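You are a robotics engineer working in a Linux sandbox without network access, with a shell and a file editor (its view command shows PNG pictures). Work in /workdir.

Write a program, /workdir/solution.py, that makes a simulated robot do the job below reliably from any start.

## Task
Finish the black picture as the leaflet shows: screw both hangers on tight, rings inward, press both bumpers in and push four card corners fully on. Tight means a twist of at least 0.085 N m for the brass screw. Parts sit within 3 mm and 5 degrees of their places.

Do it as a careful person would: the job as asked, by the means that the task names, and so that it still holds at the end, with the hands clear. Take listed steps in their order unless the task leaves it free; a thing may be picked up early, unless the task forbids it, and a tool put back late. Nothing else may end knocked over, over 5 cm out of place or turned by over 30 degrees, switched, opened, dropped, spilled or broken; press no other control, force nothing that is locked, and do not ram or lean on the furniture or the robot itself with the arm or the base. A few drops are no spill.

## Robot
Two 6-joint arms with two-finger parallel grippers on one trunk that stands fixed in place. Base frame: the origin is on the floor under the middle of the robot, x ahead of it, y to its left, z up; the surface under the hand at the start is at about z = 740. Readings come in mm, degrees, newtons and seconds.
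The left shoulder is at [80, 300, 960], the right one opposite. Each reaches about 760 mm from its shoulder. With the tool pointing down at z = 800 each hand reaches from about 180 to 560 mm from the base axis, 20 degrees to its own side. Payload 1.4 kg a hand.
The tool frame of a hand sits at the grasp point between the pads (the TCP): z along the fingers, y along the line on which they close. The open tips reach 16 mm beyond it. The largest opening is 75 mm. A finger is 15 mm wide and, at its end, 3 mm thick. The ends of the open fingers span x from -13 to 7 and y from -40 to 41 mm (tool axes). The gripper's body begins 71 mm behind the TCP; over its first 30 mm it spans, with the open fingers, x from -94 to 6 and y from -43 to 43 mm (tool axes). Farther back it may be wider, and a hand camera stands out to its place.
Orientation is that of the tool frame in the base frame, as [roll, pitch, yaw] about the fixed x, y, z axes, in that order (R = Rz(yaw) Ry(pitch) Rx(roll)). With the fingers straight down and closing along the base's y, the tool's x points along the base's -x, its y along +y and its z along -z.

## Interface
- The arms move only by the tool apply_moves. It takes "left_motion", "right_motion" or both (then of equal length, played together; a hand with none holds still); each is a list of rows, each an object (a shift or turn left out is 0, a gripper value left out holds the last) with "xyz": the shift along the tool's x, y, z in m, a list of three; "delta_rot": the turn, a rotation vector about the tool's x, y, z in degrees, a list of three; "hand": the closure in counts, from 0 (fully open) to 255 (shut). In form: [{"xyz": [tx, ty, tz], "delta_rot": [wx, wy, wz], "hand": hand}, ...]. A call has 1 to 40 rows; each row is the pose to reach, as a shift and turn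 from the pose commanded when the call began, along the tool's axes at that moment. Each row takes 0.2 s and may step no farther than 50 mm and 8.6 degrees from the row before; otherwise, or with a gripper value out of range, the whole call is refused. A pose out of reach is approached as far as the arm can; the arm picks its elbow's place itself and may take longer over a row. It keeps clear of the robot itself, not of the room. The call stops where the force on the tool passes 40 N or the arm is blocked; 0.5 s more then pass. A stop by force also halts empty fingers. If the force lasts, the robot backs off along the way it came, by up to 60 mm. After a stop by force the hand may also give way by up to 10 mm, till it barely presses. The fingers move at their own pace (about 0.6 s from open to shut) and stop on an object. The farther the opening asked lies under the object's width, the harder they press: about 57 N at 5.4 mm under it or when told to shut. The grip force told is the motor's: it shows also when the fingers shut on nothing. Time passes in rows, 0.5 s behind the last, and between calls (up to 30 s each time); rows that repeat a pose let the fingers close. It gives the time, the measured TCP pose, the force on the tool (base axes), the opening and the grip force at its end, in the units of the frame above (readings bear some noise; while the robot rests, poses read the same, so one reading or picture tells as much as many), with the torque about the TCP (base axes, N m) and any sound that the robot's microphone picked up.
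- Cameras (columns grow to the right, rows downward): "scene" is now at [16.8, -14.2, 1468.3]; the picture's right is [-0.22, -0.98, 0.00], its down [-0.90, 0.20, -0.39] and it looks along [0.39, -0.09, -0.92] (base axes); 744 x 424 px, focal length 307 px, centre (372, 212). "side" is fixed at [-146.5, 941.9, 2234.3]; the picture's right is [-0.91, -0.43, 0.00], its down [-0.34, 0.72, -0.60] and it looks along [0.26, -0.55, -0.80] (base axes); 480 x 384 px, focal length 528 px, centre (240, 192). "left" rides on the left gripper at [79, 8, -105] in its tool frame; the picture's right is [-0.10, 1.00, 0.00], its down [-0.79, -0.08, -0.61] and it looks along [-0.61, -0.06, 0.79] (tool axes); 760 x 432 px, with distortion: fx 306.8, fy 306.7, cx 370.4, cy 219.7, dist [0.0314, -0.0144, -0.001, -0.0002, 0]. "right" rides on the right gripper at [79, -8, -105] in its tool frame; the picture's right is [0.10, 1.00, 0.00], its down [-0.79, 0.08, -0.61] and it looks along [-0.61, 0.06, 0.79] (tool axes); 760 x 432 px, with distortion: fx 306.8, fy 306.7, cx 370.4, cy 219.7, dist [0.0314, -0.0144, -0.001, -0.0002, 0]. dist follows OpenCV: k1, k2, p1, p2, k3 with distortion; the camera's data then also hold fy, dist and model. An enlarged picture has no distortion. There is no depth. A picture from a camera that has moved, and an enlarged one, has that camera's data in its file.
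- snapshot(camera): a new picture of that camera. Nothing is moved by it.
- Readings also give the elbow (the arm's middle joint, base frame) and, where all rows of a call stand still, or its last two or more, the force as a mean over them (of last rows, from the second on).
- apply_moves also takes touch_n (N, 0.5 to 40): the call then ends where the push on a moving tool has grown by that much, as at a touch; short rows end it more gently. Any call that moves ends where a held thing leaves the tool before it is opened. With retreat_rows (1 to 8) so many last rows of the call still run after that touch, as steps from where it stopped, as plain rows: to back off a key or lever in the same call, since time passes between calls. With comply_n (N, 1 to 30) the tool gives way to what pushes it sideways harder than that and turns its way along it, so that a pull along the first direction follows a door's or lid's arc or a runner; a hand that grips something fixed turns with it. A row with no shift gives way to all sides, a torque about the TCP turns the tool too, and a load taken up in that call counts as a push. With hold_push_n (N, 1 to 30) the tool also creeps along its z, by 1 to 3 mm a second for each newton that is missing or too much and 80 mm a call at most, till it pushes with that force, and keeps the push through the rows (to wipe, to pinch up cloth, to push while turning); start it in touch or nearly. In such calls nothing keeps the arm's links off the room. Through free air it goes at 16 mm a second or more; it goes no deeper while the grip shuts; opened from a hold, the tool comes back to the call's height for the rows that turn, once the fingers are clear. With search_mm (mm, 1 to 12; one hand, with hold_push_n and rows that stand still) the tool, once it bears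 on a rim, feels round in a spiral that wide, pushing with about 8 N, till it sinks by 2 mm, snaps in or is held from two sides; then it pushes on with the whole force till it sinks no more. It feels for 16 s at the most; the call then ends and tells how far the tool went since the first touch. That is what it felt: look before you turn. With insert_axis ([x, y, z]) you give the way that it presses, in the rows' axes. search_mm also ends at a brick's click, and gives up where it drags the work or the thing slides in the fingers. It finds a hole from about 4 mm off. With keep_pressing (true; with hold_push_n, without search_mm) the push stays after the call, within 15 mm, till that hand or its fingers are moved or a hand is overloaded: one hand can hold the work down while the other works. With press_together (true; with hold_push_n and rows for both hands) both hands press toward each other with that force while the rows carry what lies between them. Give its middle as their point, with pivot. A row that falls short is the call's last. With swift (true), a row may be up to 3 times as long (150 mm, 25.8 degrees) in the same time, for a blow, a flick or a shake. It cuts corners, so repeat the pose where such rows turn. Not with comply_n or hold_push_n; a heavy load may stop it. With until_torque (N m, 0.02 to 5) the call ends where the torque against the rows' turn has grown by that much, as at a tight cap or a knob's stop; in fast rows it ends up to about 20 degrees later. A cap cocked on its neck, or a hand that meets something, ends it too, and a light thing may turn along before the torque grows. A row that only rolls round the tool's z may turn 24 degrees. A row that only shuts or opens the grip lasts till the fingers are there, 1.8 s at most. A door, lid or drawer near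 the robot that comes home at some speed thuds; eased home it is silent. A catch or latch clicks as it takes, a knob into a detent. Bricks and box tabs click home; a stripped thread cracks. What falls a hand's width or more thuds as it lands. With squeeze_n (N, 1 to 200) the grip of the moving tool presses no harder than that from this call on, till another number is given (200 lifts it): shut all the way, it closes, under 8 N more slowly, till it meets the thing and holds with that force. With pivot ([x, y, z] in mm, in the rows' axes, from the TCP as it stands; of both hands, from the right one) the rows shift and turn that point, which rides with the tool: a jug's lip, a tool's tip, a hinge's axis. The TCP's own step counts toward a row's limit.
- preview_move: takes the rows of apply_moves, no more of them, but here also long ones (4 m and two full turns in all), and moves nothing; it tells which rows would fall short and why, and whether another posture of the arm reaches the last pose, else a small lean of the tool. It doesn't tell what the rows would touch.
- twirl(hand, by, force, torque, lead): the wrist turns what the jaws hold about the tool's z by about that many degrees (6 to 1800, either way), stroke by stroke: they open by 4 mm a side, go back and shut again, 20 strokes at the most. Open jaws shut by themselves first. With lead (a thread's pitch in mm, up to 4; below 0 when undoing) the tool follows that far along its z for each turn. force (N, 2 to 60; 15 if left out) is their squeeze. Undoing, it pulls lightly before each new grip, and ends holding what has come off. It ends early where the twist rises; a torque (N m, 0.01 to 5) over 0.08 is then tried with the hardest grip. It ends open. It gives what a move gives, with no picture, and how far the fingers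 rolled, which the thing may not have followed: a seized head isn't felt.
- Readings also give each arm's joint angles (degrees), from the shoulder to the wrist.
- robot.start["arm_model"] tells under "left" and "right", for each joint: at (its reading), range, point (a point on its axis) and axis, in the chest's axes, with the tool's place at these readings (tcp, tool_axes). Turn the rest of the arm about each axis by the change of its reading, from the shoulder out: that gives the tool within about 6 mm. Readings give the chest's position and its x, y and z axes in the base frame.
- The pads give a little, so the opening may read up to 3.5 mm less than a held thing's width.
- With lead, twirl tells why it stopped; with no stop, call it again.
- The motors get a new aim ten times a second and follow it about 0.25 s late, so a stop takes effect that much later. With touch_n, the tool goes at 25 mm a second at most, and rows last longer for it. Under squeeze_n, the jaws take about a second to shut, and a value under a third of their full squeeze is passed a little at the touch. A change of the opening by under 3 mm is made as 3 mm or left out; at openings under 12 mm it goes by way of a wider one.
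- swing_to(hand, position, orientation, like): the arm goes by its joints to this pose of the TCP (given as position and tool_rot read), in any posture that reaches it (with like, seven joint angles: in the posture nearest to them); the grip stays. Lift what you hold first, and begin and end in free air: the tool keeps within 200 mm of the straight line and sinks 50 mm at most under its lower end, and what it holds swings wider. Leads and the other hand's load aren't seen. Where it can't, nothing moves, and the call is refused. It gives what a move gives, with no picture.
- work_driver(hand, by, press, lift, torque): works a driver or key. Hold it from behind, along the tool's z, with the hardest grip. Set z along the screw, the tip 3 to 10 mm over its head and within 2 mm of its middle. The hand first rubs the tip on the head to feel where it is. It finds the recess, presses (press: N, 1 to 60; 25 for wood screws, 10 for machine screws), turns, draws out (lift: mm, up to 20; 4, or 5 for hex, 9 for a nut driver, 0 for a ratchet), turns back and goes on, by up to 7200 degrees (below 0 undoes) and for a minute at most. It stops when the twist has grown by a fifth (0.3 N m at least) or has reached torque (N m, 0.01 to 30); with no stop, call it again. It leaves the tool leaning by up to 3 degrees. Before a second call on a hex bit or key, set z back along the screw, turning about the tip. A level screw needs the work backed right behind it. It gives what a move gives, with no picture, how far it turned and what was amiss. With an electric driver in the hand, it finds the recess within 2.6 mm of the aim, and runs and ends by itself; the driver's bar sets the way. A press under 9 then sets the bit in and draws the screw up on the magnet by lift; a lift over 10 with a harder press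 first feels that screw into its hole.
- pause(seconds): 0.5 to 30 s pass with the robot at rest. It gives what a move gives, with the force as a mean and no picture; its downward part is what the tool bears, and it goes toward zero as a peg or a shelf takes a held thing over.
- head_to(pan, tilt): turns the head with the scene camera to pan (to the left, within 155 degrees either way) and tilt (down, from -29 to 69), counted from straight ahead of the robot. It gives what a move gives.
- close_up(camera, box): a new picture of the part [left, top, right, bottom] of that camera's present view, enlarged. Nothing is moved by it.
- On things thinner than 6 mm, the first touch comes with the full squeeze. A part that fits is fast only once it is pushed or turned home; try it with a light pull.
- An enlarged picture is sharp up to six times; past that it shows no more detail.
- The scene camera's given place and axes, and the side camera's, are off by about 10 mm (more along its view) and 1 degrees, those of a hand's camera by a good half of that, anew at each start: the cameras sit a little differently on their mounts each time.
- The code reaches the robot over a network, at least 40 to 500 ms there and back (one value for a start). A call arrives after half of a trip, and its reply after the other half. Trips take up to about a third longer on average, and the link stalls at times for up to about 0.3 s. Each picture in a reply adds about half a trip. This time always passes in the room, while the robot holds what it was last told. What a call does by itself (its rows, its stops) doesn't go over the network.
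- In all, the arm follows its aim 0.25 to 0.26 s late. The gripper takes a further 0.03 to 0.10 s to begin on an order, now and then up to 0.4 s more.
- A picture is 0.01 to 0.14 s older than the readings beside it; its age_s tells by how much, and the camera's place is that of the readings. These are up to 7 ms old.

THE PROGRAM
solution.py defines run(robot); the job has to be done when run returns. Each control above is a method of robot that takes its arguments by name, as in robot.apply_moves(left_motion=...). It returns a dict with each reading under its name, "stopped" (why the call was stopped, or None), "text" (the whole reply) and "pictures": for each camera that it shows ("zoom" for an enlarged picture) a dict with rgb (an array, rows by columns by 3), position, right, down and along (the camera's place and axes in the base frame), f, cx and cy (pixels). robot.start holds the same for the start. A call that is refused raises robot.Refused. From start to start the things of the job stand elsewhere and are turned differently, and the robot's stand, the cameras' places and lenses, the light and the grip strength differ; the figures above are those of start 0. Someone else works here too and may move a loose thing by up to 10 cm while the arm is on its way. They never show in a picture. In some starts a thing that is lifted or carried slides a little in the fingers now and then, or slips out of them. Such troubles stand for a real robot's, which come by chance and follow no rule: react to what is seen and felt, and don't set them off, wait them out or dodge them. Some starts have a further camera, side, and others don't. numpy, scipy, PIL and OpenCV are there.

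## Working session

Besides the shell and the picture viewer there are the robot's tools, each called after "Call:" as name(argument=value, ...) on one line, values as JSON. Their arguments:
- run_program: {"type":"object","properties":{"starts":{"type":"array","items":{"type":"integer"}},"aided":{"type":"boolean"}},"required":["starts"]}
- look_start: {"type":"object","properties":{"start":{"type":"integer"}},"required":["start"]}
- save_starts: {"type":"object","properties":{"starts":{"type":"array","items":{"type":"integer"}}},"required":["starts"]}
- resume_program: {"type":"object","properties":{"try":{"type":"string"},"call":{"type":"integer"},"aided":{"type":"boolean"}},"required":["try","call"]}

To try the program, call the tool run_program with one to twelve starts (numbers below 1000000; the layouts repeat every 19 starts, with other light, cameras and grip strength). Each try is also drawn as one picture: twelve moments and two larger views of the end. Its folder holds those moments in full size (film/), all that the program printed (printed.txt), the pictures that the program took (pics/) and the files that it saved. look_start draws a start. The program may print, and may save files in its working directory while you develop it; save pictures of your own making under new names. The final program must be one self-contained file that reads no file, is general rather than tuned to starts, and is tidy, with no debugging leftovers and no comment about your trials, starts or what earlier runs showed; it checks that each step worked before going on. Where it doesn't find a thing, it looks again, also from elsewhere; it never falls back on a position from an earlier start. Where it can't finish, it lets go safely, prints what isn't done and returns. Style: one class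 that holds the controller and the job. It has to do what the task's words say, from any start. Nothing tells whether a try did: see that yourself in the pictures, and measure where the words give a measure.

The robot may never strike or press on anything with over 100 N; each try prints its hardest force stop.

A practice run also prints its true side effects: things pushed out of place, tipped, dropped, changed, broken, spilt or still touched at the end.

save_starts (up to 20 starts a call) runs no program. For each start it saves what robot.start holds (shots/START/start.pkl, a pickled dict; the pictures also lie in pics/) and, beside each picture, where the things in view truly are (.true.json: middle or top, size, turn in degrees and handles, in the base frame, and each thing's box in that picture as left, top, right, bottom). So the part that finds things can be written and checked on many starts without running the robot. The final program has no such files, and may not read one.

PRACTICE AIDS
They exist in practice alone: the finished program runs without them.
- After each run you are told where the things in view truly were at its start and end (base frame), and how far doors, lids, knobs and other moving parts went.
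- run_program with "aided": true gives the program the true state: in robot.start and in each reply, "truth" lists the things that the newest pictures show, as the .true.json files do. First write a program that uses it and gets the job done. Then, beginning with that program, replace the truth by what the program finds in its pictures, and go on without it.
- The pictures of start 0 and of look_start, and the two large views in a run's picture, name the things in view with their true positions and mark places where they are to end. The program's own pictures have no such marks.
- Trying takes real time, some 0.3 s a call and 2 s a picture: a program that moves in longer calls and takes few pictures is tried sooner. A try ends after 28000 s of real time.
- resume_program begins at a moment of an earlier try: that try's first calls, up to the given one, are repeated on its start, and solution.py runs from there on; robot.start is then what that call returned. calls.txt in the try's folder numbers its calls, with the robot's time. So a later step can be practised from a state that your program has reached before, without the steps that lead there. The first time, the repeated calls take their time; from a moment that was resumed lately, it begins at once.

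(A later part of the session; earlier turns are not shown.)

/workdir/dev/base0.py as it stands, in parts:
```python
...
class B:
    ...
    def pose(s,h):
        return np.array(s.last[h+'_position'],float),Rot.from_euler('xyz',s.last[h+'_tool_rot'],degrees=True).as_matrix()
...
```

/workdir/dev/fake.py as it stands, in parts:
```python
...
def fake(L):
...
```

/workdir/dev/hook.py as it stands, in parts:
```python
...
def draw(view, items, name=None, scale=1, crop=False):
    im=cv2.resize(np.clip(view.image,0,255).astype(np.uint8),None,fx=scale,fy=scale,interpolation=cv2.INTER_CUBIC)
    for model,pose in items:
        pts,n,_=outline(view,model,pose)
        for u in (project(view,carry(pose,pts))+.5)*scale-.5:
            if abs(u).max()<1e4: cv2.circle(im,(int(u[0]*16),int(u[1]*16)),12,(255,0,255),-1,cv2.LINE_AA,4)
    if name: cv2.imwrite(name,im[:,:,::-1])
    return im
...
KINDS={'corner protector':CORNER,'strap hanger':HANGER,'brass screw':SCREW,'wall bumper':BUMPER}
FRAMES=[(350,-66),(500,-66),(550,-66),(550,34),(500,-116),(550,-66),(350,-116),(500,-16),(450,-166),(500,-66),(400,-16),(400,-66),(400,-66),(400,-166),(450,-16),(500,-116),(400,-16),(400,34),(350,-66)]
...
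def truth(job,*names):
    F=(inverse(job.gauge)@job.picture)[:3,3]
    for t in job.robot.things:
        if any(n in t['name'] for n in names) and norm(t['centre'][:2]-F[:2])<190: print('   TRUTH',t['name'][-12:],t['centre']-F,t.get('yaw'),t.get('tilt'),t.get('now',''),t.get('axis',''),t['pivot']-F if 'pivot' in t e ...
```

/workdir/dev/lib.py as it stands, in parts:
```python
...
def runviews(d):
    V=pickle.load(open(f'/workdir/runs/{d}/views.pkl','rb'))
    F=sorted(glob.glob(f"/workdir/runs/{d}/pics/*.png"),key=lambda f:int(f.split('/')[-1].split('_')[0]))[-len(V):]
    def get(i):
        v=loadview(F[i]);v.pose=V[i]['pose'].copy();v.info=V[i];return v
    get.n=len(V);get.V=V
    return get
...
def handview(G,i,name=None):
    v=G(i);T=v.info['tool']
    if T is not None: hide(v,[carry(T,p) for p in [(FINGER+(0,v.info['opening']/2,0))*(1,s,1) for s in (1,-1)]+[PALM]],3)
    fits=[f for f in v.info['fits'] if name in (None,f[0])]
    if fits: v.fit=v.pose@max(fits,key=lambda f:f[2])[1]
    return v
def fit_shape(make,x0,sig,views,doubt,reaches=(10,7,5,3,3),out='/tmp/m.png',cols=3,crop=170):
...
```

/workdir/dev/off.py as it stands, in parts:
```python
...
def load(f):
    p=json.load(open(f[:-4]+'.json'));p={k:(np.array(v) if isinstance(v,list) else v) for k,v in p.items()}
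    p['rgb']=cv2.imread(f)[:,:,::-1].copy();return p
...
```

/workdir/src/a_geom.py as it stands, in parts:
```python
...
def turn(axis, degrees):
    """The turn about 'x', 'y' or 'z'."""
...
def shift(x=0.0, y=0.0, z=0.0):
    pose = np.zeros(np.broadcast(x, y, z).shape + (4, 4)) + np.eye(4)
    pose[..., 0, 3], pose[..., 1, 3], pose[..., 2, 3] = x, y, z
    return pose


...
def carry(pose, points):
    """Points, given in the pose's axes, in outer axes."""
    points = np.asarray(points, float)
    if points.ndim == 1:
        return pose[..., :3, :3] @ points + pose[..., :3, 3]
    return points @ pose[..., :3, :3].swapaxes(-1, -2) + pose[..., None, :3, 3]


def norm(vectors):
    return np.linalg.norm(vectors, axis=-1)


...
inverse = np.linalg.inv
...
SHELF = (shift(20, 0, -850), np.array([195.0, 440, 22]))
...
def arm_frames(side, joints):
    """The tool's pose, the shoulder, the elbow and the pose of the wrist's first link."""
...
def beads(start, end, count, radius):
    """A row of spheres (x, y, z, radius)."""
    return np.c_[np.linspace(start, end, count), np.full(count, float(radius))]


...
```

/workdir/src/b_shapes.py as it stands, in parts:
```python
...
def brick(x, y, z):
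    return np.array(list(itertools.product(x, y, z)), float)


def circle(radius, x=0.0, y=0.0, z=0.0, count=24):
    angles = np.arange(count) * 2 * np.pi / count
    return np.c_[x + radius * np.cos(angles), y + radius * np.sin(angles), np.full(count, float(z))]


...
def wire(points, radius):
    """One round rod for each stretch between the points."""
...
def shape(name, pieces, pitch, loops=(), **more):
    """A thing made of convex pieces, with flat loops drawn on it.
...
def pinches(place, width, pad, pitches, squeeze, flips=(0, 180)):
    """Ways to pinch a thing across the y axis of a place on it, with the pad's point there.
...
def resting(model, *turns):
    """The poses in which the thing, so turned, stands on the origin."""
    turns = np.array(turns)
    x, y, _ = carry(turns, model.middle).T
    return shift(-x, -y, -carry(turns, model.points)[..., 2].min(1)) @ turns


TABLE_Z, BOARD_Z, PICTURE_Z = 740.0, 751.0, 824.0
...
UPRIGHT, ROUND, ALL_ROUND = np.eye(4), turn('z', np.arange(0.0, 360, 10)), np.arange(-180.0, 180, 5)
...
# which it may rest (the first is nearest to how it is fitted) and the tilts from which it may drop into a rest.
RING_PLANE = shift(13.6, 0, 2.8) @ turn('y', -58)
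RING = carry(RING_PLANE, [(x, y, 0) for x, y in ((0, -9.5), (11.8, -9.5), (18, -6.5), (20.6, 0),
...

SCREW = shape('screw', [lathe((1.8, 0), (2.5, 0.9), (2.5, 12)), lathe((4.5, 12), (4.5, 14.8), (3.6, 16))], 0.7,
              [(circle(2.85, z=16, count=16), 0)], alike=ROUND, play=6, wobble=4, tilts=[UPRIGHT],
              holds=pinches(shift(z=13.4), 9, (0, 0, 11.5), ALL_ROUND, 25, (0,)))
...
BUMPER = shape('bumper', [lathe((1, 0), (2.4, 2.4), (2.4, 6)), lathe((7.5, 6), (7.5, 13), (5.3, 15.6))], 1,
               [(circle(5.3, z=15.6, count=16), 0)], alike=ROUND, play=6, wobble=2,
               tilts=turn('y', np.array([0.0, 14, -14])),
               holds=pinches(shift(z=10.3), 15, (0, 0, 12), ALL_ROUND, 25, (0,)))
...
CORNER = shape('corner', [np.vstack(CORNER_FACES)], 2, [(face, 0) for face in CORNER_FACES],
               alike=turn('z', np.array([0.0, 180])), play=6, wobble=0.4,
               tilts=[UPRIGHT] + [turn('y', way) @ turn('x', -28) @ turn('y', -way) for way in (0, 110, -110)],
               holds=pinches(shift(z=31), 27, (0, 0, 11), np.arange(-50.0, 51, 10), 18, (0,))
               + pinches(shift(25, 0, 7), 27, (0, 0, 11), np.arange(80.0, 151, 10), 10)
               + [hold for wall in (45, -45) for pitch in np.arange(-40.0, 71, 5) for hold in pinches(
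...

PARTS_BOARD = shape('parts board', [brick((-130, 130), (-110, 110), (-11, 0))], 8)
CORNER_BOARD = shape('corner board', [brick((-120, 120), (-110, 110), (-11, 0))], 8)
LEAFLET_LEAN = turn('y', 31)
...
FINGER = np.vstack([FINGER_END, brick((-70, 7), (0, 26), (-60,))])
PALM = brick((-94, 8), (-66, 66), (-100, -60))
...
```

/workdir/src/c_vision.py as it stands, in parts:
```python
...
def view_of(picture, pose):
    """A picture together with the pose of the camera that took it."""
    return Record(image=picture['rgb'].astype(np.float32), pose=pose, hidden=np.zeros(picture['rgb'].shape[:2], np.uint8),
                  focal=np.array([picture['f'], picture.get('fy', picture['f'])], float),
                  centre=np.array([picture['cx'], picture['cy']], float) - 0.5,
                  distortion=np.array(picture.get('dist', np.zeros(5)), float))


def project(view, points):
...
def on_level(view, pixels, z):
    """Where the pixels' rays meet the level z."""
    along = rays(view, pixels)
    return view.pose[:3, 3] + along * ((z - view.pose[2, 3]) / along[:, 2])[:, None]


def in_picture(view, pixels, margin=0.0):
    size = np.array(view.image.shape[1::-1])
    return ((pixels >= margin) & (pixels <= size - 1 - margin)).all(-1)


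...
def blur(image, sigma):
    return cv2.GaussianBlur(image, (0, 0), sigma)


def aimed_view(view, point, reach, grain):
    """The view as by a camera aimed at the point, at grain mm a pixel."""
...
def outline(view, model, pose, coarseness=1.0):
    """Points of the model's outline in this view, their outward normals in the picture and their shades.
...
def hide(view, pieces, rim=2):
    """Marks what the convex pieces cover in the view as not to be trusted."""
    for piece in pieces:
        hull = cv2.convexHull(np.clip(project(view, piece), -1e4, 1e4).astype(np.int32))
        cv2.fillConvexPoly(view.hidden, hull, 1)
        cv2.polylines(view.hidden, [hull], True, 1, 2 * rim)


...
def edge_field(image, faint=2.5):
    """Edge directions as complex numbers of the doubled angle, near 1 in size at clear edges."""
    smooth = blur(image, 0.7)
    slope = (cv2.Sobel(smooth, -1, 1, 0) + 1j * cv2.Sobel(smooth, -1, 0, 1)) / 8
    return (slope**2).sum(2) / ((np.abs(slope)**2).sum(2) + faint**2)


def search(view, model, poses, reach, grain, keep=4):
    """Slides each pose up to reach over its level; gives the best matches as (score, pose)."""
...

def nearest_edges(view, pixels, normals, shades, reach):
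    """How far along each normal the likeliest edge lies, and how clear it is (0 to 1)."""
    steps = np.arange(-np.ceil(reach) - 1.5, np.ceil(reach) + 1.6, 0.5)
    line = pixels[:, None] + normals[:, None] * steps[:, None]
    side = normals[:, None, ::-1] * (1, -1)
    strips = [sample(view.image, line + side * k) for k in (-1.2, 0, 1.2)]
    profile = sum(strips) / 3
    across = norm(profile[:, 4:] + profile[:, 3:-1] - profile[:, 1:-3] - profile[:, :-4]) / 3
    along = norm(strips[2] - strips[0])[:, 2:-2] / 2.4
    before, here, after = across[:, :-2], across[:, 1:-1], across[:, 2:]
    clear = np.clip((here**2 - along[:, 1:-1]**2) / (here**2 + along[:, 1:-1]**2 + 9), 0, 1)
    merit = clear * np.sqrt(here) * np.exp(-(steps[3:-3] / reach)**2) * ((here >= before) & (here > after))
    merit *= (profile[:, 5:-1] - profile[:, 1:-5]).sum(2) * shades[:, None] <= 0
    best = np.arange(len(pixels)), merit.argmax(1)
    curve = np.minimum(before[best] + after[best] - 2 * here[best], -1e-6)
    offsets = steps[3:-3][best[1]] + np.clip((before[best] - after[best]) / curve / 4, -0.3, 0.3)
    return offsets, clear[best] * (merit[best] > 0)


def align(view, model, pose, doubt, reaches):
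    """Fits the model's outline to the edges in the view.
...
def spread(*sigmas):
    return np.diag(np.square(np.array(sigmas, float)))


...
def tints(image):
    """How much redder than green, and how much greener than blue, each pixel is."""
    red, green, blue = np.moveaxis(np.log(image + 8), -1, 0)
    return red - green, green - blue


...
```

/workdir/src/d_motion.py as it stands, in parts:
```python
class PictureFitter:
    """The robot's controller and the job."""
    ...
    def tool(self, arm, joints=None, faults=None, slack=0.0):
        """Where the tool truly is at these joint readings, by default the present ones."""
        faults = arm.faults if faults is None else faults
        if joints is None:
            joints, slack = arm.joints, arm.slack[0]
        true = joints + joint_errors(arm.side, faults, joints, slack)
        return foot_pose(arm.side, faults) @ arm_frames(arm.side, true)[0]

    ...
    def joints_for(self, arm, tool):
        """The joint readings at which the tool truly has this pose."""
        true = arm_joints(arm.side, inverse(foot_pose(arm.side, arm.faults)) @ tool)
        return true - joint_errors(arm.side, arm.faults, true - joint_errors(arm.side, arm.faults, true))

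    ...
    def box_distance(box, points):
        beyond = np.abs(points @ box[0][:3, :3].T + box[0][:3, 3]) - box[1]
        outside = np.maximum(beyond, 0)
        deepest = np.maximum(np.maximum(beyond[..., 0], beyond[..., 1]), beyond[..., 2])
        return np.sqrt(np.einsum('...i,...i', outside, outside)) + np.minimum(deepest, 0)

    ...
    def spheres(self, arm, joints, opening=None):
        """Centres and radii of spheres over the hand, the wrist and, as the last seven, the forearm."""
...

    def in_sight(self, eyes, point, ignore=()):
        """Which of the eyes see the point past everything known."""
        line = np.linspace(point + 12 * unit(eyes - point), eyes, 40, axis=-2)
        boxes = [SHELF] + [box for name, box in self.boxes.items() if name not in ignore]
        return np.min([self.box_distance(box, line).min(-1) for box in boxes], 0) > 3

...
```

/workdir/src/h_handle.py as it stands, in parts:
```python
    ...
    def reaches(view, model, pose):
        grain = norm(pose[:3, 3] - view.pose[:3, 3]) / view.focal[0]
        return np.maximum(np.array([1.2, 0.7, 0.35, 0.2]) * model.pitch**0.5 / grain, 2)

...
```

View /tmp/m.png

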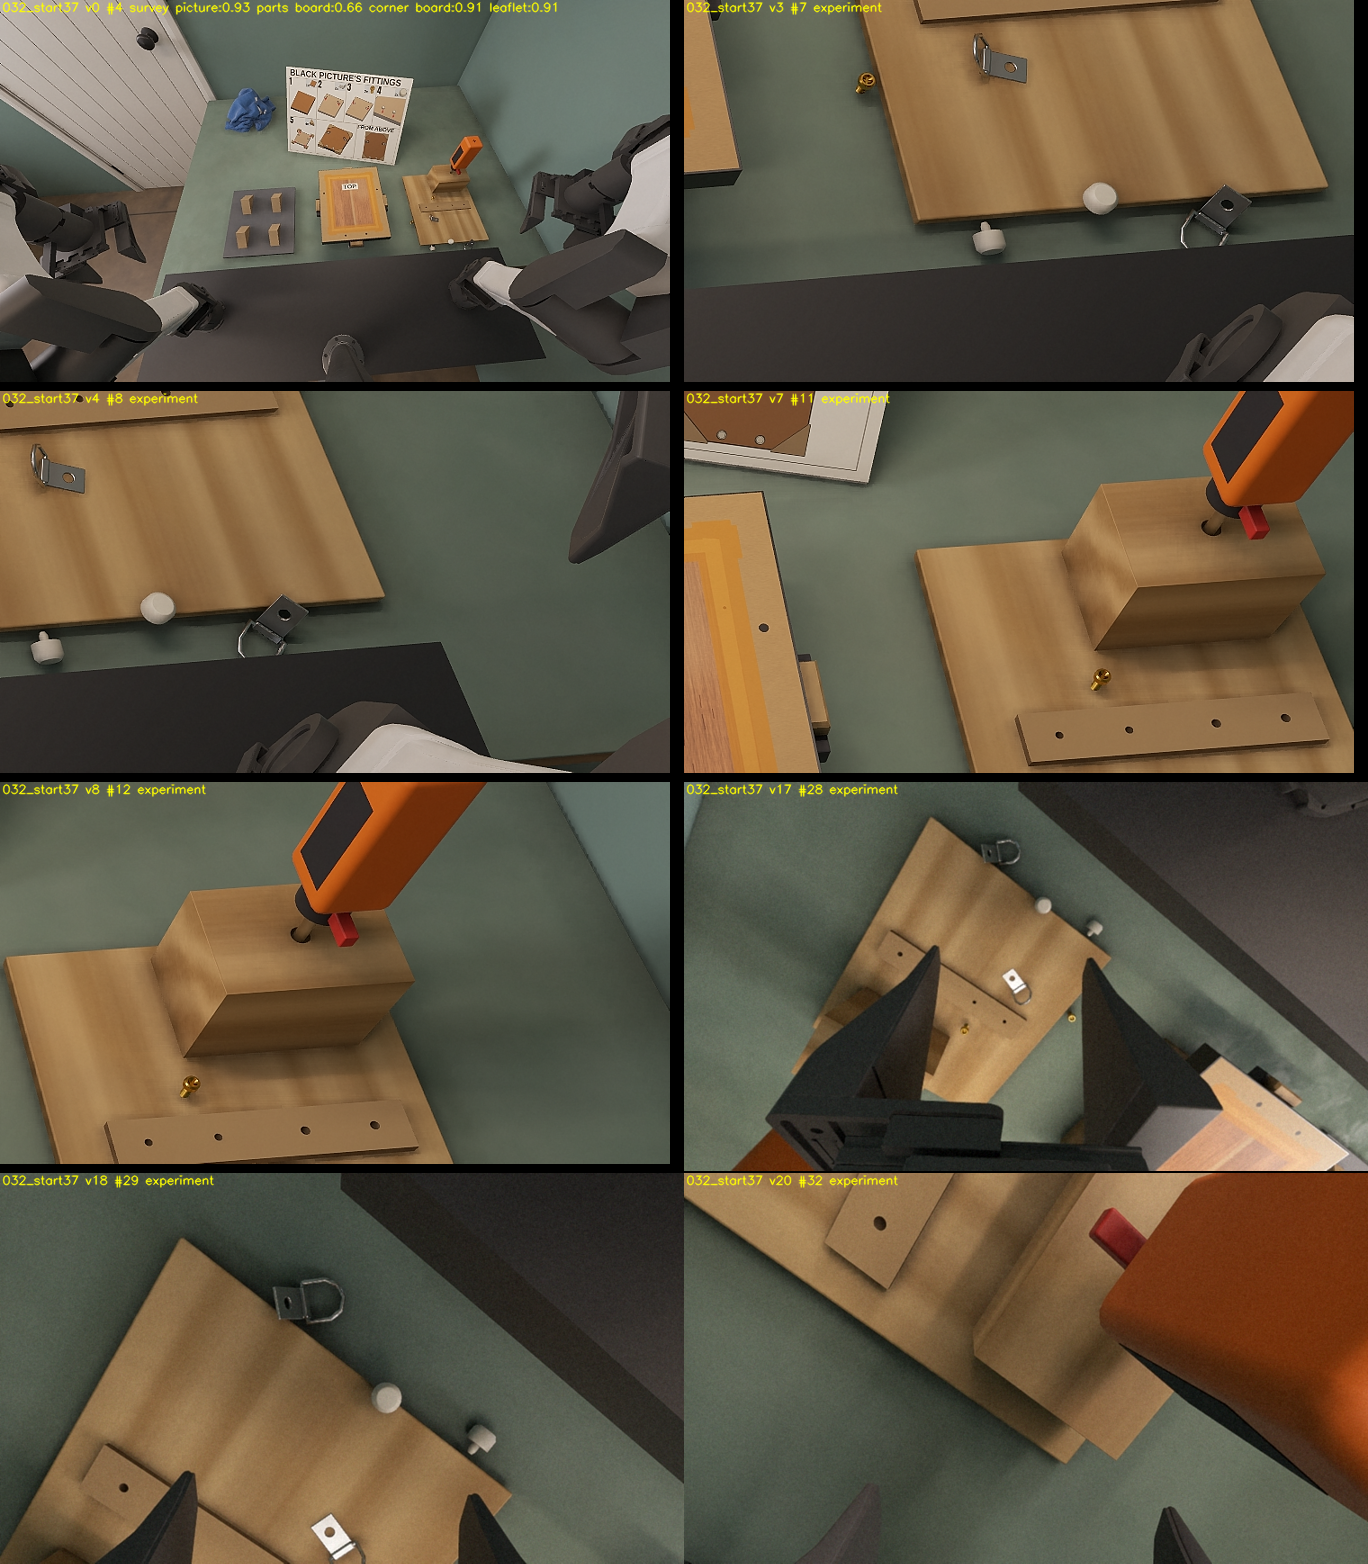

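```bash
cd /workdir && cat > dev/t31.py <<'E'
exec(open('/workdir/dev/lib.py').read())
def make(x0,x1,w,t,kx,kz,kw,px,pz,ang,hw,a,b,bw,c,r,hr):
    P=shift(px,0,pz)@turn('y',-ang)
    R=carry(P,[(x,y,0) for x,y in ((0,-7),(0,-hw),(a,-hw),(b,-bw),(c,-bw*.38),(c,bw*.38),(b,bw),(a,hw),(0,hw),(0,7))])
    return shape('hanger',[brick((x0,x1),(-w,w),(0,t)),brick((px-kx,px+kx),(-kw,kw),(t,kz))]+wire(R,r),1.2,[(circle(hr,z=t,count=16),0)])
x0=dict(x0=-8.5,x1=15.4,w=7,t=1.45,kx=1.8,kz=4.4,kw=7,px=13.6,pz=2.8,ang=58,hw=9.7,a=11.8,b=16.5,bw=7.8,c=20.3,r=1.1,hr=3.05)
G=runviews('028_start0');V=[handview(G,i,'hanger') for i in (0,1,2,5,7,9,13,20,24,25,26,28,32)]
fit_shape(make,x0,dict(ang=5,a=2,b=2,c=2,bw=2),V,spread(1.5,1.5,1.5,1,1,2),(14,10,7,5,4,3,3),cols=5,crop=105)
E
python3 dev/t31.py
```

```text
[0.69 0.65 0.65 0.69 0.72 0.68 0.73 0.73 0.68 0.64 0.69 0.68 0.55] {'x0': -8.37, 'x1': 15.3, 'w': 7.25, 't': 1.54, 'kx': 2.02, 'kz': 4.39, 'kw': 7.04, 'px': 13.54, 'pz': 2.86, 'ang': 56.76, 'hw': 9.52, 'a': 12.29, 'b': 17.39, 'bw': 6.71, 'c': 20.0, 'r': 1.1, 'hr': 3.17}
[[ 0.07 -0.    0.96 -0.5   0.32 -0.15]
 [-0.19 -0.18  0.65 -0.2  -0.24  0.19]
 [-0.13 -0.18  0.36 -0.28 -0.03 -0.11]
 [-0.34  0.51 -0.69 -0.79 -0.83 -0.12]
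 [-0.22 -0.01 -0.16  0.13  0.27  0.44]
 [ 0.17  0.01 -0.04  0.21 -0.22 -0.06]
 [-0.1   0.56 -0.66  1.04 -0.6  -1.14]
 [ 0.12  0.73 -0.85  1.    0.7   0.25]
 [ 0.28  0.24 -0.43  0.27 -0.15 -0.32]
 [-0.7  -0.01  0.33 -0.3  -0.03 -0.74]
 [-1.2  -0.72  0.61 -0.03  0.47  1.35]
 [ 0.11  0.75 -0.29  0.96 -0.16  0.17]
 [ 0.18  0.72 -0.18 -1.19 -0.04  0.78]]
```

View /tmp/m.png

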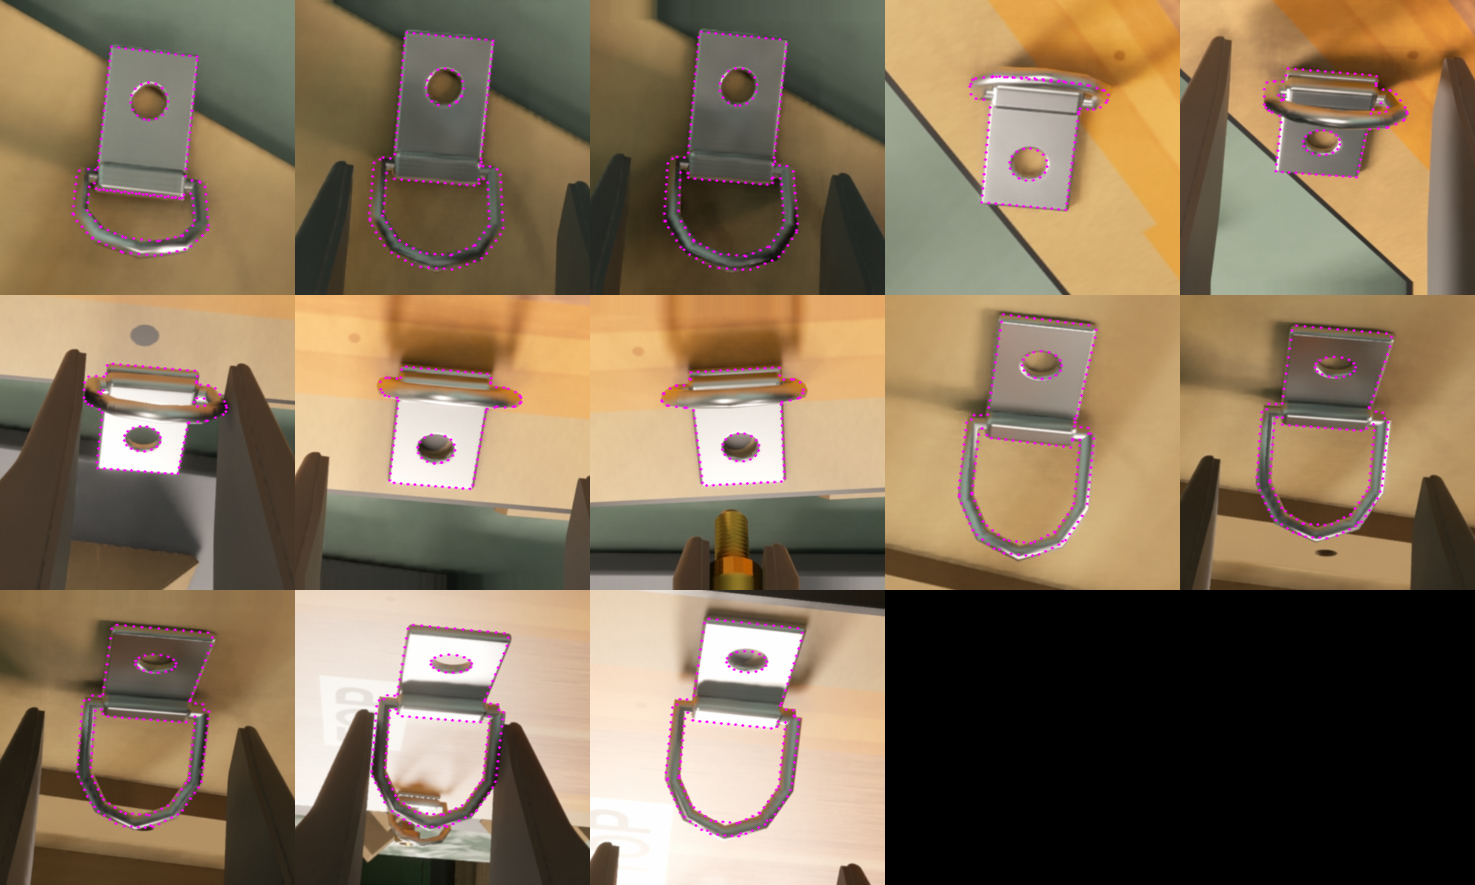

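```bash
cd /workdir && cat > dev/t31.py <<'E'
exec(open('/workdir/dev/lib.py').read())
def make(x0,x1,w,t,k0,k1,kz,px,pz,ang,hw,a,r,hr):
    P=shift(px,0,pz)@turn('y',-ang);A=np.radians(np.arange(-90,91,30))
    R=carry(P,[(-.8,-hw,0)]+[(a+hw*np.cos(q),hw*np.sin(q),0) for q in A]+[(-.8,hw,0)])
    return shape('hanger',[brick((x0,x1),(-w,w),(0,t)),brick((k0,k1),(-w,w),(t,kz))]+wire(R,r),1.2,[(circle(hr,z=t,count=16),0)])
x0=dict(x0=-8.5,x1=15.4,w=7.2,t=1.5,k0=11.5,k1=15.5,kz=4.4,px=13.5,pz=2.9,ang=55.5,hw=9.5,a=11.3,r=1.1,hr=3.15)
G=runviews('028_start0');V=[handview(G,i,'hanger') for i in (0,1,2,5,7,9,13,20,24,25,26,28,32)]
fit_shape(make,x0,dict(ang=5,a=2),V,spread(1.5,1.5,1.5,.5,.5,2),(14,10,7,5,4,3,3),cols=5,crop=105)
E
python3 dev/t31.py | head -1
```

```text
[0.59 0.58 0.6  0.73 0.68 0.67 0.67 0.7  0.65 0.63 0.59 0.64 0.52] {'x0': -8.4, 'x1': 15.3, 'w': 7.25, 't': 1.6, 'k0': 11.53, 'k1': 15.58, 'kz': 4.41, 'px': 13.65, 'pz': 3.08, 'ang': 55.69, 'hw': 9.52, 'a': 10.59, 'r': 1.1, 'hr': 3.18}
```

```bash
cd /workdir && python3 - <<'E'
s=open('src/b_shapes.py').read()
a=s.index("RING_PLANE =");b=s.index("SCREW = shape")
s=s[:a]+'''RING_PLANE = shift(13.6, 0, 3) @ turn('y', -56)
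RING = carry(RING_PLANE, np.vstack([(0, -7, 0), (0, -9.5, 0), np.roll(circle(9.5, 10.8, count=12), 3, 0)[:7],
                                    (0, 9.5, 0), (0, 7, 0)]))
HANGER = shape('hanger', [brick((-8.4, 15.4), (-7.2, 7.2), (0, 1.55)), brick((11.5, 15.5), (-7.2, 7.2), (1.55, 4.4))]
               + wire(RING, 1.1), 1.2, [(circle(3.17, z=1.55, count=16), 0), (circle(3.17, count=16)[::-1], 0)],
               alike=UPRIGHT[None], play=6, wobble=2, tilts=[UPRIGHT],
               holds=pinches(RING_PLANE @ shift(8.5) @ turn('y', 56), 21.6, (0.5, 0, 10), ALL_ROUND, 25)
               + pinches(shift(-1, 0, 0.7), 14.4, (0, 0, 12), ALL_ROUND, 25))
HANGER.rests = resting(HANGER, UPRIGHT, turn('y', 60), turn('y', 210), turn('x', 80), turn('x', -80))

'''+s[b:]
open('src/b_shapes.py','w').write(s)
E
cat > src/i_find.py <<'E'
    # ------------------------------------------------------------ finding the loose parts

    def box_corners(self, box):
        return carry(inverse(box[0]), brick(*np.c_[-box[1], box[1]]))

    def mask_room(self, view):
        """Hides the arms and the tall things in the view."""
        tall = [SHELF] + [box for name, box in self.boxes.items() if name in ('leaflet', 'driver')]
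        pieces = [self.box_corners(box) for box in tall]
        for arm in self.arms:
            _, shoulder, elbow, _ = arm_frames(arm.side, arm.joints)
            if norm(view.pose[:3, 3] - self.tool(arm)[:3, 3]) > 160:
                balls = np.vstack([np.c_[self.spheres(arm, arm.joints)], beads(shoulder - (0, 0, 50), elbow, 7, 45)])
                pieces += [ball[:3] + circle(ball[3] + 4) @ view.pose[:3, :3].T for ball in balls]
        for piece in pieces:
            piece = np.linspace(piece[:, None], piece, 9).reshape(-1, 3) if len(piece) == 8 else piece
            ahead = carry(inverse(view.pose), piece)[:, 2] > 25
            hide(view, [piece[ahead]] if ahead.sum() > 2 else [])
        return view

    def level_under(self, points):
        """The height of what a part would rest on at these places."""
        levels = np.full(np.shape(points)[:-1], TABLE_Z)
        for name in ('parts board', 'corner board', 'rack', 'block', 'picture'):
            top = self.box_corners(self.boxes[name])[1::2, 2].mean()
            levels[self.box_distance(self.boxes[name], points * (1, 1, 0) + (0, 0, top - 2)) < 0] = top
        return levels

    def footings(self, view, pixel, model):
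        """The places at which the part could stand to show at the pixel."""
        places, around = [], np.vstack([np.zeros(3), circle(0.4 * model.radius + 2, count=6)])
        line = np.vstack([on_level(view, pixel, z) for z in np.arange(TABLE_Z, PICTURE_Z + 30, 4)])
        for level in np.unique(self.level_under(line[:, None] + around)):
            middle = on_level(view, pixel, level + 0.45 * model.radius + 2)[0]
            if level in self.level_under(middle + around) and self.in_sight(view.pose[:3, 3], middle, ('fence',), -6):
                places.append(shift(*middle[:2], level))
        return places

    @staticmethod
    def right_colour(view, model, pose):
        mask = Record(**{**vars(view), 'hidden': np.zeros_like(view.hidden)})
        hide(mask, [carry(pose, piece) for piece in model.pieces], 0)
        pixels = view.image[mask.hidden > 0]
        red, yellow = np.median(tints(pixels), axis=1) if len(pixels) else (9, 9)
        return red, yellow, np.median(pixels[:, 1]), np.std(np.log(pixels[:, 1] + 8))

    def identify(self, view, model, pixel):
        """The best fit of the part, resting in any way, near the pixel; or None."""
        fits = []
        for place in self.footings(view, pixel, model):
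            for rank, rest in enumerate(model.rests):
                on_end = abs(rest[2, 2]) > 0.99
                yaws = np.arange(0.0, 360 / len(model.alike) if on_end else 360, 12 if model.radius > 15 else 20)
                for rough, start in search(view, model, place @ turn('z', yaws) @ rest, 0.8 * model.radius, model.pitch / 2, 2):
                    if rough > 0.2:
                        fit = align(view, model, start, spread(2, 2, 0.3, 2, 2, 6), self.reaches(view, model, start))
                        fit.rough, fit.rank = rough, rank
                        fit.score *= min(1, 0.35 + fit.seen)
                        fits.append(fit)
        return max(fits, key=lambda fit: fit.score, default=None)

    def busy_spots(self, view, centre, reach):
        """The pixels, within reach of the centre, round which edges run many ways."""
        grain = norm(centre - view.pose[:3, 3]) / view.focal[0]
        field = edge_field(view.image, 5.0) * (view.hidden == 0)
        size, real, imaginary = np.moveaxis(blur(np.dstack([abs(field), field.real, field.imag]), 4 / grain), -1, 0)
        busy = size - np.hypot(real, imaginary)
        peaks = (busy == cv2.dilate(busy, np.ones((int(18 / grain),) * 2))) & (busy > 0.03) & (view.hidden == 0)
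        pixels = np.argwhere(peaks)[np.argsort(-busy[peaks]), ::-1].astype(float)
        self.busy = busy  # DEV
        return [pixel for pixel in pixels if norm(on_level(view, pixel, centre[2])[0] - centre) < reach][:12]

E
python3 - <<'E'
s=open('/workdir/src/d_motion.py').read()
s=s.replace("def in_sight(self, eyes, point, ignore=()):","def in_sight(self, eyes, point, ignore=(), margin=3):").replace("for box in boxes], 0) > 3","for box in boxes], 0) > margin")
open('/workdir/src/d_motion.py','w').write(s)
s=open('/workdir/src/c_vision.py').read()
s=s.replace("cv2.polylines(view.hidden, [hull], True, 1, 2 * rim)","cv2.polylines(view.hidden, [hull], True, 1, max(1, 2 * rim))")
open('/workdir/src/c_vision.py','w').write(s)
E
cat >> dev/fake.py <<'E'
def loadpic(f):
    p=json.load(open(f[:-4]+'.json'));p['rgb']=cv2.imread(f)[:,:,::-1].copy();return p
def offline(d,which=0):
    S=sorted(glob.glob(f'/workdir/runs/{d}/state_*.pkl'),key=lambda f:int(f.split('_')[-1][:-4]))
    job=PictureFitter.__new__(PictureFitter);job.robot=Record(n=0,clock=0);job.__dict__.update(pickle.load(open(S[which] if which<=0 else f'/workdir/runs/{d}/state_{which}.pkl','rb')))
    M={m.name:m for m in globals().values() if isinstance(m,Record) and hasattr(m,'pieces')}
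    for p in job.parts+[job.driver]+getattr(job,'slots',[]):
        if hasattr(p,'model'): p.model=M[p.model.name]
    V=pickle.load(open(f'/workdir/runs/{d}/views.pkl','rb'))
    F=sorted(glob.glob(f"/workdir/runs/{d}/pics/*.png"),key=lambda f:int(f.split('/')[-1].split('_')[0]))[-len(V):]
    def get(i):
        v=view_of(loadpic(F[i]),V[i]['pose'].copy());v.info=V[i];T=V[i]['tool']
        if T is not None:
            hide(v,[carry(T,p) for p in [(FINGER+(0,V[i]['opening']/2,0))*(1,s,1) for s in (1,-1)]+[PALM]],2)
            a=[a for a in job.arms if a.name==V[i]['arm']][0];a.joints=job.joints_for(a,T)
        return v
    get.n=len(V);return job,get
def tile(ims,cols,out='/tmp/m.png'):
    h=max(i.shape[0] for i in ims);w=max(i.shape[1] for i in ims);M=np.zeros((h*((len(ims)+cols-1)//cols),w*cols,3),np.uint8)
    for k,i in enumerate(ims): M[k//cols*h:k//cols*h+i.shape[0],k%cols*w:k%cols*w+i.shape[1]]=i
    cv2.imwrite(out,M[:,:,::-1])
E
cat > dev/t32.py <<'E'
exec(open('/workdir/dev/fake.py').read())
R=[]
for d in sys.argv[2:]:
    job,G=offline('032_start'+d);T=[t for t in pickle.load(open(f'/workdir/runs/032_start{d}/truth.pkl','rb')) if t['name'] in KINDS];gauge=job.picture@inverse(shift(*FRAMES[int(d)%19],824))
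    for i in [3,6,7,9]+([17,18] if G.n>18 else []):
        v=job.mask_room(G(i));c=on_level(v,np.array(v.image.shape[1::-1])/2,750)[0];t=time.time()
        for px in job.busy_spots(v,c,170):
            for m in ([CORNER] if i==9 else [SCREW,BUMPER,HANGER]+[CORNER]*(i==7)):
                f=job.identify(v,m,px)
                if f:
                    mid=carry(f.pose,m.middle);n=min(T,key=lambda t:norm(carry(gauge,t['centre'])-mid));e=norm(carry(gauge,n['centre'])-mid)
                    R.append((m.name,n['name'].split()[1] if e<26 else 'none',d,i,*px,e,n['tilt'],f.rank,f.score,f.rough,f.seen,job.busy[int(px[1]),int(px[0])],*job.right_colour(v,m,f.pose)))
        print(d,i,round(time.time()-t,1),end='; ')
pickle.dump(R,open(f'/tmp/det{sys.argv[1]}.pkl','wb'))
E
cat > dev/t33.py <<'E'
import pickle
R=pickle.load(open('/tmp/deta.pkl','rb'))+pickle.load(open('/tmp/detb.pkl','rb'))
f=lambda r:' '.join(x if isinstance(x,str) else f'{x:.2f}'.rstrip('0').rstrip('.') for x in r[1:])
for m in ('screw','bumper','hanger','corner'):
    n=m if m!='corner' else 'protector'
    T=sorted([r for r in R if r[0]==m and r[1]==n],key=lambda r:r[9]);F=sorted([r for r in R if r[0]==m and r[1]!=n],key=lambda r:-r[9])
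    print(m,len(T),'true: name d i px py err tilt rank score rough seen busy red yel green std')
    for r in T[:5]+T[len(T)//2:][:1]: print('  ',f(r))
    print(' false')
    for r in F[:4]: print('  ',f(r))
E
export OMP_NUM_THREADS=1; python3 dev/t32.py a 20 22 25 37 & python3 dev/t32.py b 26 28 34 35; wait; echo; python3 dev/t33.py
```

```text
26 3 10.9; 26 6 12.4; 26 7 13.8; 26 9 2.6; 28 3 7.4; 28 6 7.1; 28 7 11.8; 28 9 2.0; 34 3 8.7; 34 6 8.7; 34 7 14.4; 34 9 2.9; 35 3 10.8; 35 6 8.6; 35 7 13.2; 35 9 2.0; 35 17 11.5; 35 18 10.5; 20 3 10.0; 20 6 8.2; 20 7 14.3; 20 9 1.9; 22 3 7.6; 22 6 8.8; 22 7 11.1; 22 9 1.6; 25 3 7.9; 25 6 8.4; 25 7 11.8; 25 9 2.3; 25 17 8.4; 25 18 10.4; 37 3 9.2; 37 6 7.1; 37 7 12.2; 37 9 2.4; 37 17 10.3; 37 18 11.1; 
screw 34 true: name d i px py err tilt rank score rough seen busy red yel green std
   screw 37 6 142 139 25.83 0 1 0.34 0.21 1 0.44 0.3 0.47 61 0.22
   screw 34 6 127 60 22.15 0 1 0.45 0.27 1 0.46 0.25 0.41 112 0.12
   screw 25 18 51 257 1.94 0 0 0.52 0.57 1 0.71 0.23 0.88 64.5 0.43
   screw 22 3 547 219 5.18 12 1 0.56 0.49 1 0.58 0.28 0.98 52 0.52
   screw 25 6 422 203 0.57 0 0 0.58 0.51 1 0.68 0.26 0.85 68 0.43
   screw 26 6 311 284 1.67 0 0 0.7 0.57 1 0.61 0.39 1.05 61 0.46
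 false
   hanger 35 18 427 387 10.73 0 1 0.67 0.51 1 0.6 0.07 0.14 98 0.56
   hanger 35 18 448 365 10.73 0 1 0.67 0.48 1 0.58 0.07 0.14 98 0.56
   none 25 7 171 389 164.06 0 1 0.65 0.6 1 0.56 0.14 0.22 53 0.51
   hanger 37 18 369 433 9.81 0 1 0.63 0.49 0.79 0.56 0.03 0.04 172 0.45
bumper 49 true: name d i px py err tilt rank score rough seen busy red yel green std
   bumper 35 17 408 117 15.33 0 3 0.37 0.22 1 0.59 0.08 0.24 102 0.32
   bumper 34 6 449 311 19.03 0 3 0.37 0.33 1 0.43 0.22 0.4 113 0.14
   bumper 26 3 607 204 19.44 0 3 0.4 0.38 1 0.43 0.15 0.15 150 0.3
   bumper 28 6 140 66 23.33 0 3 0.42 0.35 1 0.42 0.27 0.43 124 0.08
   bumper 34 3 628 100 12.37 0 1 0.43 0.26 1 0.45 0.22 0.39 115 0.16
   bumper 37 17 407 144 2.48 0 2 0.85 0.84 1 0.62 0.06 0.12 155 0.31
 false
   hanger 25 17 378 180 9.32 0 2 0.61 0.44 1 0.65 0.22 0.33 94 0.14
   hanger 25 17 367 190 9.32 0 2 0.61 0.49 1 0.67 0.22 0.33 94 0.14
   hanger 28 3 415 89 11.34 0 1 0.61 0.47 1 0.56 0.29 0.42 103 0.23
   hanger 35 17 348 82 13.57 0 2 0.59 0.54 1 0.67 -0.03 0.16 66 0.36
hanger 92 true: name d i px py err tilt rank score rough seen busy red yel green std
   hanger 22 3 623 17 23.93 0 2 0.28 0.22 1 0.16 0.27 0.41 89 0.24
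   hanger 20 6 373 280 16.95 0 0 0.32 0.28 1 0.29 0.05 0.13 104 0.23
   hanger 22 3 446 240 21.4 0 2 0.33 0.31 1 0.5 0.02 0.2 58.5 0.41
   hanger 34 3 406 253 4.65 0 0 0.49 0.29 1 0.41 -0.03 0.11 93 0.27
   hanger 37 3 573 235 1.98 60 1 0.54 0.27 0.37 0.35 0.03 0.08 53 0.46
   hanger 25 18 365 302 3.08 0 0 0.69 0.47 1 0.45 0.09 0.12 79 0.17
 false
   none 25 18 268 433 47.83 0 3 0.66 0.31 0.53 0.26 0.27 0.42 68 0.24
   none 26 3 267 16 37.6 0 1 0.6 0.29 0.57 0.36 0.4 0.51 54 0.33
   none 25 3 304 39 40.95 0 1 0.58 0.31 0.6 0.18 0.28 0.41 83 0.32
   none 25 3 255 17 40.94 0 1 0.57 0.35 0.6 0.38 0.28 0.41 83 0.32
corner 82 true: name d i px py err tilt rank score rough seen busy red yel green std
   protector 22 9 314 194 20.32 90 1 0.41 0.42 1 0.34 0.28 0.37 101 0.21
   protector 28 9 480 183 11.25 90 0 0.45 0.33 1 0.4 0.24 0.35 130 0.34
   protector 28 9 315 179 11 90 2 0.48 0.36 1 0.39 0.25 0.35 127 0.29
   protector 22 9 475 177 18.27 90 1 0.48 0.4 1 0.34 0.28 0.37 102 0.24
   protector 28 9 519 184 11.01 90 2 0.51 0.35 1 0.44 0.24 0.35 132 0.29
   protector 28 9 541 95 16.76 90 1 0.81 0.62 1 0.4 0.25 0.35 132 0.29
 false
   none 34 7 464 105 96.63 0 2 0.71 0.39 0.72 0.41 0.29 0.46 114 0.08
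   none 37 7 83 115 224.09 0 1 0.65 0.35 0.39 0.33 0.07 0.1 170 0.41
   none 34 9 207 406 91.66 90 0 0.64 0.31 0.53 0.47 -0.03 0.14 99 0.53
   none 35 7 459 107 204.19 0 1 0.63 0.38 0.79 0.34 0.3 0.45 116 0.08
```

```bash
cd /workdir && python3 - <<'E'
s=open('src/c_vision.py').read()
s=s.replace('''def nearest_edges(''','''def likeness(view, model, pose):
    """How well the model, so posed, accounts for the picture (0 to 1), and the colour inside it."""
    near = aimed_view(view, carry(pose, model.middle), 1.3 * model.radius + 3, model.pitch / 2)
    points, normals, _ = outline(near, model, pose)
    field = edge_field(near.image, 6.0) * ~near.hidden
    column, row = np.rint(project(near, carry(pose, points)) + normals * [[[-0.7]], [[0.7]]]).astype(int).T
    agreement = (field[row, column].T * (normals[:, 0] - 1j * normals[:, 1])**2).real.max(0).mean()
    shown, near.hidden = ~near.hidden, np.zeros(field.shape, np.uint8)
    hide(near, [carry(pose, piece) for piece in model.pieces], 0)
    inside = near.image[(near.hidden > 0) & shown]
    return agreement, np.median(inside, axis=0) if len(inside) else np.zeros(3)


def nearest_edges(''')
open('src/c_vision.py','w').write(s)
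s=open('src/i_find.py').read()
a=s.index("    @staticmethod\n    def right_colour");b=s.index("    def identify")
s=s[:a]+s[b:]
s=s.replace("""                        fit.score *= min(1, 0.35 + fit.seen)
""","""                        fit.rough, fit.colour = likeness(view, model, fit.pose)
                        fit.score = 0.35 * fit.score * fit.seen + 0.65 * fit.rough
""").replace("in ('leaflet', 'driver')]","in ('leaflet', 'driver', 'block')]").replace("(busy > 0.03)","(busy > 0.22)").replace("rough > 0.2:","rough > 0.25:")
open('src/i_find.py','w').write(s)
s=open('dev/t32.py').read()
s=s.replace("*job.right_colour(v,m,f.pose))","*tints(f.colour),f.colour[1],str(n['centre'][0]))")
open('dev/t32.py','w').write(s)
E
cat > dev/t33.py <<'E'
import pickle
R=pickle.load(open('/tmp/deta.pkl','rb'))+pickle.load(open('/tmp/detb.pkl','rb'))
f=lambda r:' '.join(x if isinstance(x,str) else f'{x:.2f}'.rstrip('0').rstrip('.') for x in r[1:-1])
gate=dict(screw=lambda r,y,g:y>.65,bumper=lambda r,y,g:y<.3 and g>100,hanger=lambda r,y,g:r<.22 and y<.36,corner=lambda r,y,g:.12<r<.4 and .2<y<.5)
for m in ('screw','bumper','hanger','corner'):
    n=m if m!='corner' else 'protector';B={}
    for r in sorted([r for r in R if r[0]==m and r[1]==n],key=lambda r:r[9]): B[r[2],r[3],r[-1]]=r
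    T=sorted(B.values(),key=lambda r:r[9]);F=sorted([r for r in R if r[0]==m and r[1]!=n and gate[m](*r[13:16])],key=lambda r:-r[9])
    print(m,len(T),'true: name d i px py err tilt rank score rough seen busy red yel green; gate fails',sum(not gate[m](*r[13:16]) for r in T),'rests',sorted({(r[7],r[8]) for r in T}))
    for r in T[:6]+T[len(T)//2:][:1]: print('  ',f(r))
    print(' false')
    for r in F[:3]: print('  ',f(r))
E
export OMP_NUM_THREADS=1; python3 dev/t32.py a 20 22 25 37 >/dev/null & python3 dev/t32.py b 26 28 34 35; wait; echo; python3 dev/t33.py
```

```text
26 3 7.2; 26 6 12.0; 26 7 14.1; 26 9 2.4; 28 3 8.8; 28 6 7.9; 28 7 12.9; 28 9 2.2; 34 3 8.2; 34 6 9.7; 34 7 13.8; 34 9 2.3; 35 3 10.6; 35 6 9.7; 35 7 12.0; 35 9 2.5; 35 17 11.0; 35 18 9.8; 
screw 30 true: name d i px py err tilt rank score rough seen busy red yel green; gate fails 1 rests [(0, 0), (0, 2), (12, 1)]
   screw 35 6 286 422 1.36 0 0 0.39 0.37 0.52 0.68 0.3 0.89 80.53
   screw 25 6 422 203 0.57 0 0 0.56 0.55 1 0.68 0.23 0.77 67.76
   screw 25 17 315 276 1.43 0 0 0.56 0.52 1 0.61 0.34 0.77 96.85
   screw 22 3 547 219 5.18 12 1 0.56 0.56 1 0.58 0.32 0.97 53.1
   screw 25 18 51 257 1.94 0 0 0.62 0.68 1 0.71 0.23 0.85 65.28
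   screw 25 6 95 189 1.09 0 0 0.65 0.64 1 0.68 0.37 0.97 81.95
   screw 20 3 416 160 13.71 0 0 0.71 0.7 1 0.62 0.31 0.91 93.46
 false
bumper 32 true: name d i px py err tilt rank score rough seen busy red yel green; gate fails 1 rests [(0, 1), (0, 2), (90, 1), (180, 2)]
   bumper 37 3 330 255 0.67 90 1 0.35 0.35 0.38 0.53 0.08 0.1 145.68
   bumper 20 3 453 0 3.71 0 2 0.41 0.41 0.51 0.46 0.07 0.11 184.21
   bumper 25 17 323 317 2.54 0 1 0.43 0.41 0.76 0.55 0.2 0.33 93.57
   bumper 20 7 240 235 1.04 180 2 0.66 0.62 1 0.71 0.05 0.1 178.58
   bumper 35 18 714 340 4.51 180 2 0.66 0.63 1 0.61 0.09 0.16 151.04
   bumper 35 3 180 108 0.38 180 2 0.78 0.77 1 0.62 0.08 0.15 152.67
   bumper 22 6 559 391 0.82 180 2 0.86 0.84 1 0.56 0.11 0.18 122.46
 false
   hanger 35 17 402 208 6.56 0 2 0.6 0.67 1 0.81 0.07 0.07 214.34
   hanger 35 18 427 387 6.37 0 1 0.57 0.61 1 0.6 0.07 0.07 201.08
   hanger 37 17 376 224 8.6 0 3 0.55 0.6 1 0.78 0.03 0.03 235.24
hanger 36 true: name d i px py err tilt rank score rough seen busy red yel green; gate fails 3 rests [(0, 0), (0, 1), (60, 1), (60, 4)]
   hanger 37 3 573 235 21.07 60 4 0.38 0.43 1 0.35 0.2 0.36 54.4
   hanger 28 7 498 411 13.49 0 1 0.54 0.58 0.89 0.67 0.24 0.35 93.02
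   hanger 37 18 391 410 3.35 0 0 0.55 0.56 0.65 0.67 0.03 0.03 222.98
   hanger 25 17 432 153 2.35 60 1 0.61 0.59 1 0.58 0.02 0.14 65.73
   hanger 25 18 496 273 2.02 60 1 0.63 0.62 1 0.49 -0 0.13 61.05
   hanger 25 17 367 190 3.49 0 0 0.64 0.61 1 0.67 0.11 0.2 81.75
   hanger 22 3 368 282 1.08 0 0 0.71 0.73 1 0.53 0.08 0.11 86.84
 false
   bumper 35 18 504 221 8.68 0 3 0.5 0.52 1 0.43 -0.04 0.2 59.92
   bumper 35 17 428 115 4.18 0 3 0.49 0.48 1 0.61 -0.01 0.2 71.05
   screw 35 18 578 221 18.78 0 3 0.47 0.46 1 0.66 -0.01 0.19 60.05
corner 32 true: name d i px py err tilt rank score rough seen busy red yel green; gate fails 0 rests [(90, 1)]
   protector 26 9 425 275 16.12 90 1 0.72 0.69 1 0.36 0.29 0.3 99.63
   protector 22 9 511 238 15.84 90 1 0.74 0.71 1 0.34 0.28 0.38 99.48
   protector 28 9 509 255 16.75 90 1 0.74 0.72 1 0.42 0.26 0.33 106.48
   protector 26 9 541 102 16.18 90 1 0.74 0.72 1 0.37 0.29 0.34 112.72
   protector 22 9 513 173 15.89 90 1 0.76 0.72 1 0.45 0.28 0.37 102.18
   protector 26 9 338 247 16.14 90 1 0.77 0.74 1 0.44 0.29 0.32 106.34
   protector 20 9 507 239 16.62 90 1 0.82 0.8 1 0.53 0.18 0.3 146.21
 false
   screw 28 7 305 202 21 0 1 0.57 0.56 1 0.7 0.27 0.45 138.88
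   screw 28 7 377 191 21.02 0 1 0.57 0.56 1 0.59 0.27 0.45 138.77
   none 22 7 257 179 188.62 0 2 0.55 0.56 1 0.29 0.29 0.45 114.29
```

```bash
cd /workdir && cat > dev/t34.py <<'E'
exec(open('/workdir/dev/fake.py').read())
ims=[]
for d,I in (('20',(3,7)),('22',(3,4)),('25',(3,5,18)),('35',(3,17,18)),('37',(3,18)),('34',(5,))):
    job,G=offline('032_start'+d);T=[t for t in pickle.load(open(f'/workdir/runs/032_start{d}/truth.pkl','rb')) if t['name'] in KINDS];gauge=job.picture@inverse(shift(*FRAMES[int(d)%19],824))
    for i in I:
        v=G(i)
        for t in T:
            c=carry(gauge,t['centre'])
            if ('bumper' in t['name'] or t['tilt'] in (12,60)) and in_picture(v,project(v,c),15):
                im=draw(aimed_view(v,c,20,.22),[]);cv2.putText(im,f"{d} {i} t{t['tilt']}",(2,11),0,.4,(255,255,0));ims.append(im)
tile(ims,8)
E
python3 dev/t34.py
```

```text
(no output)
```

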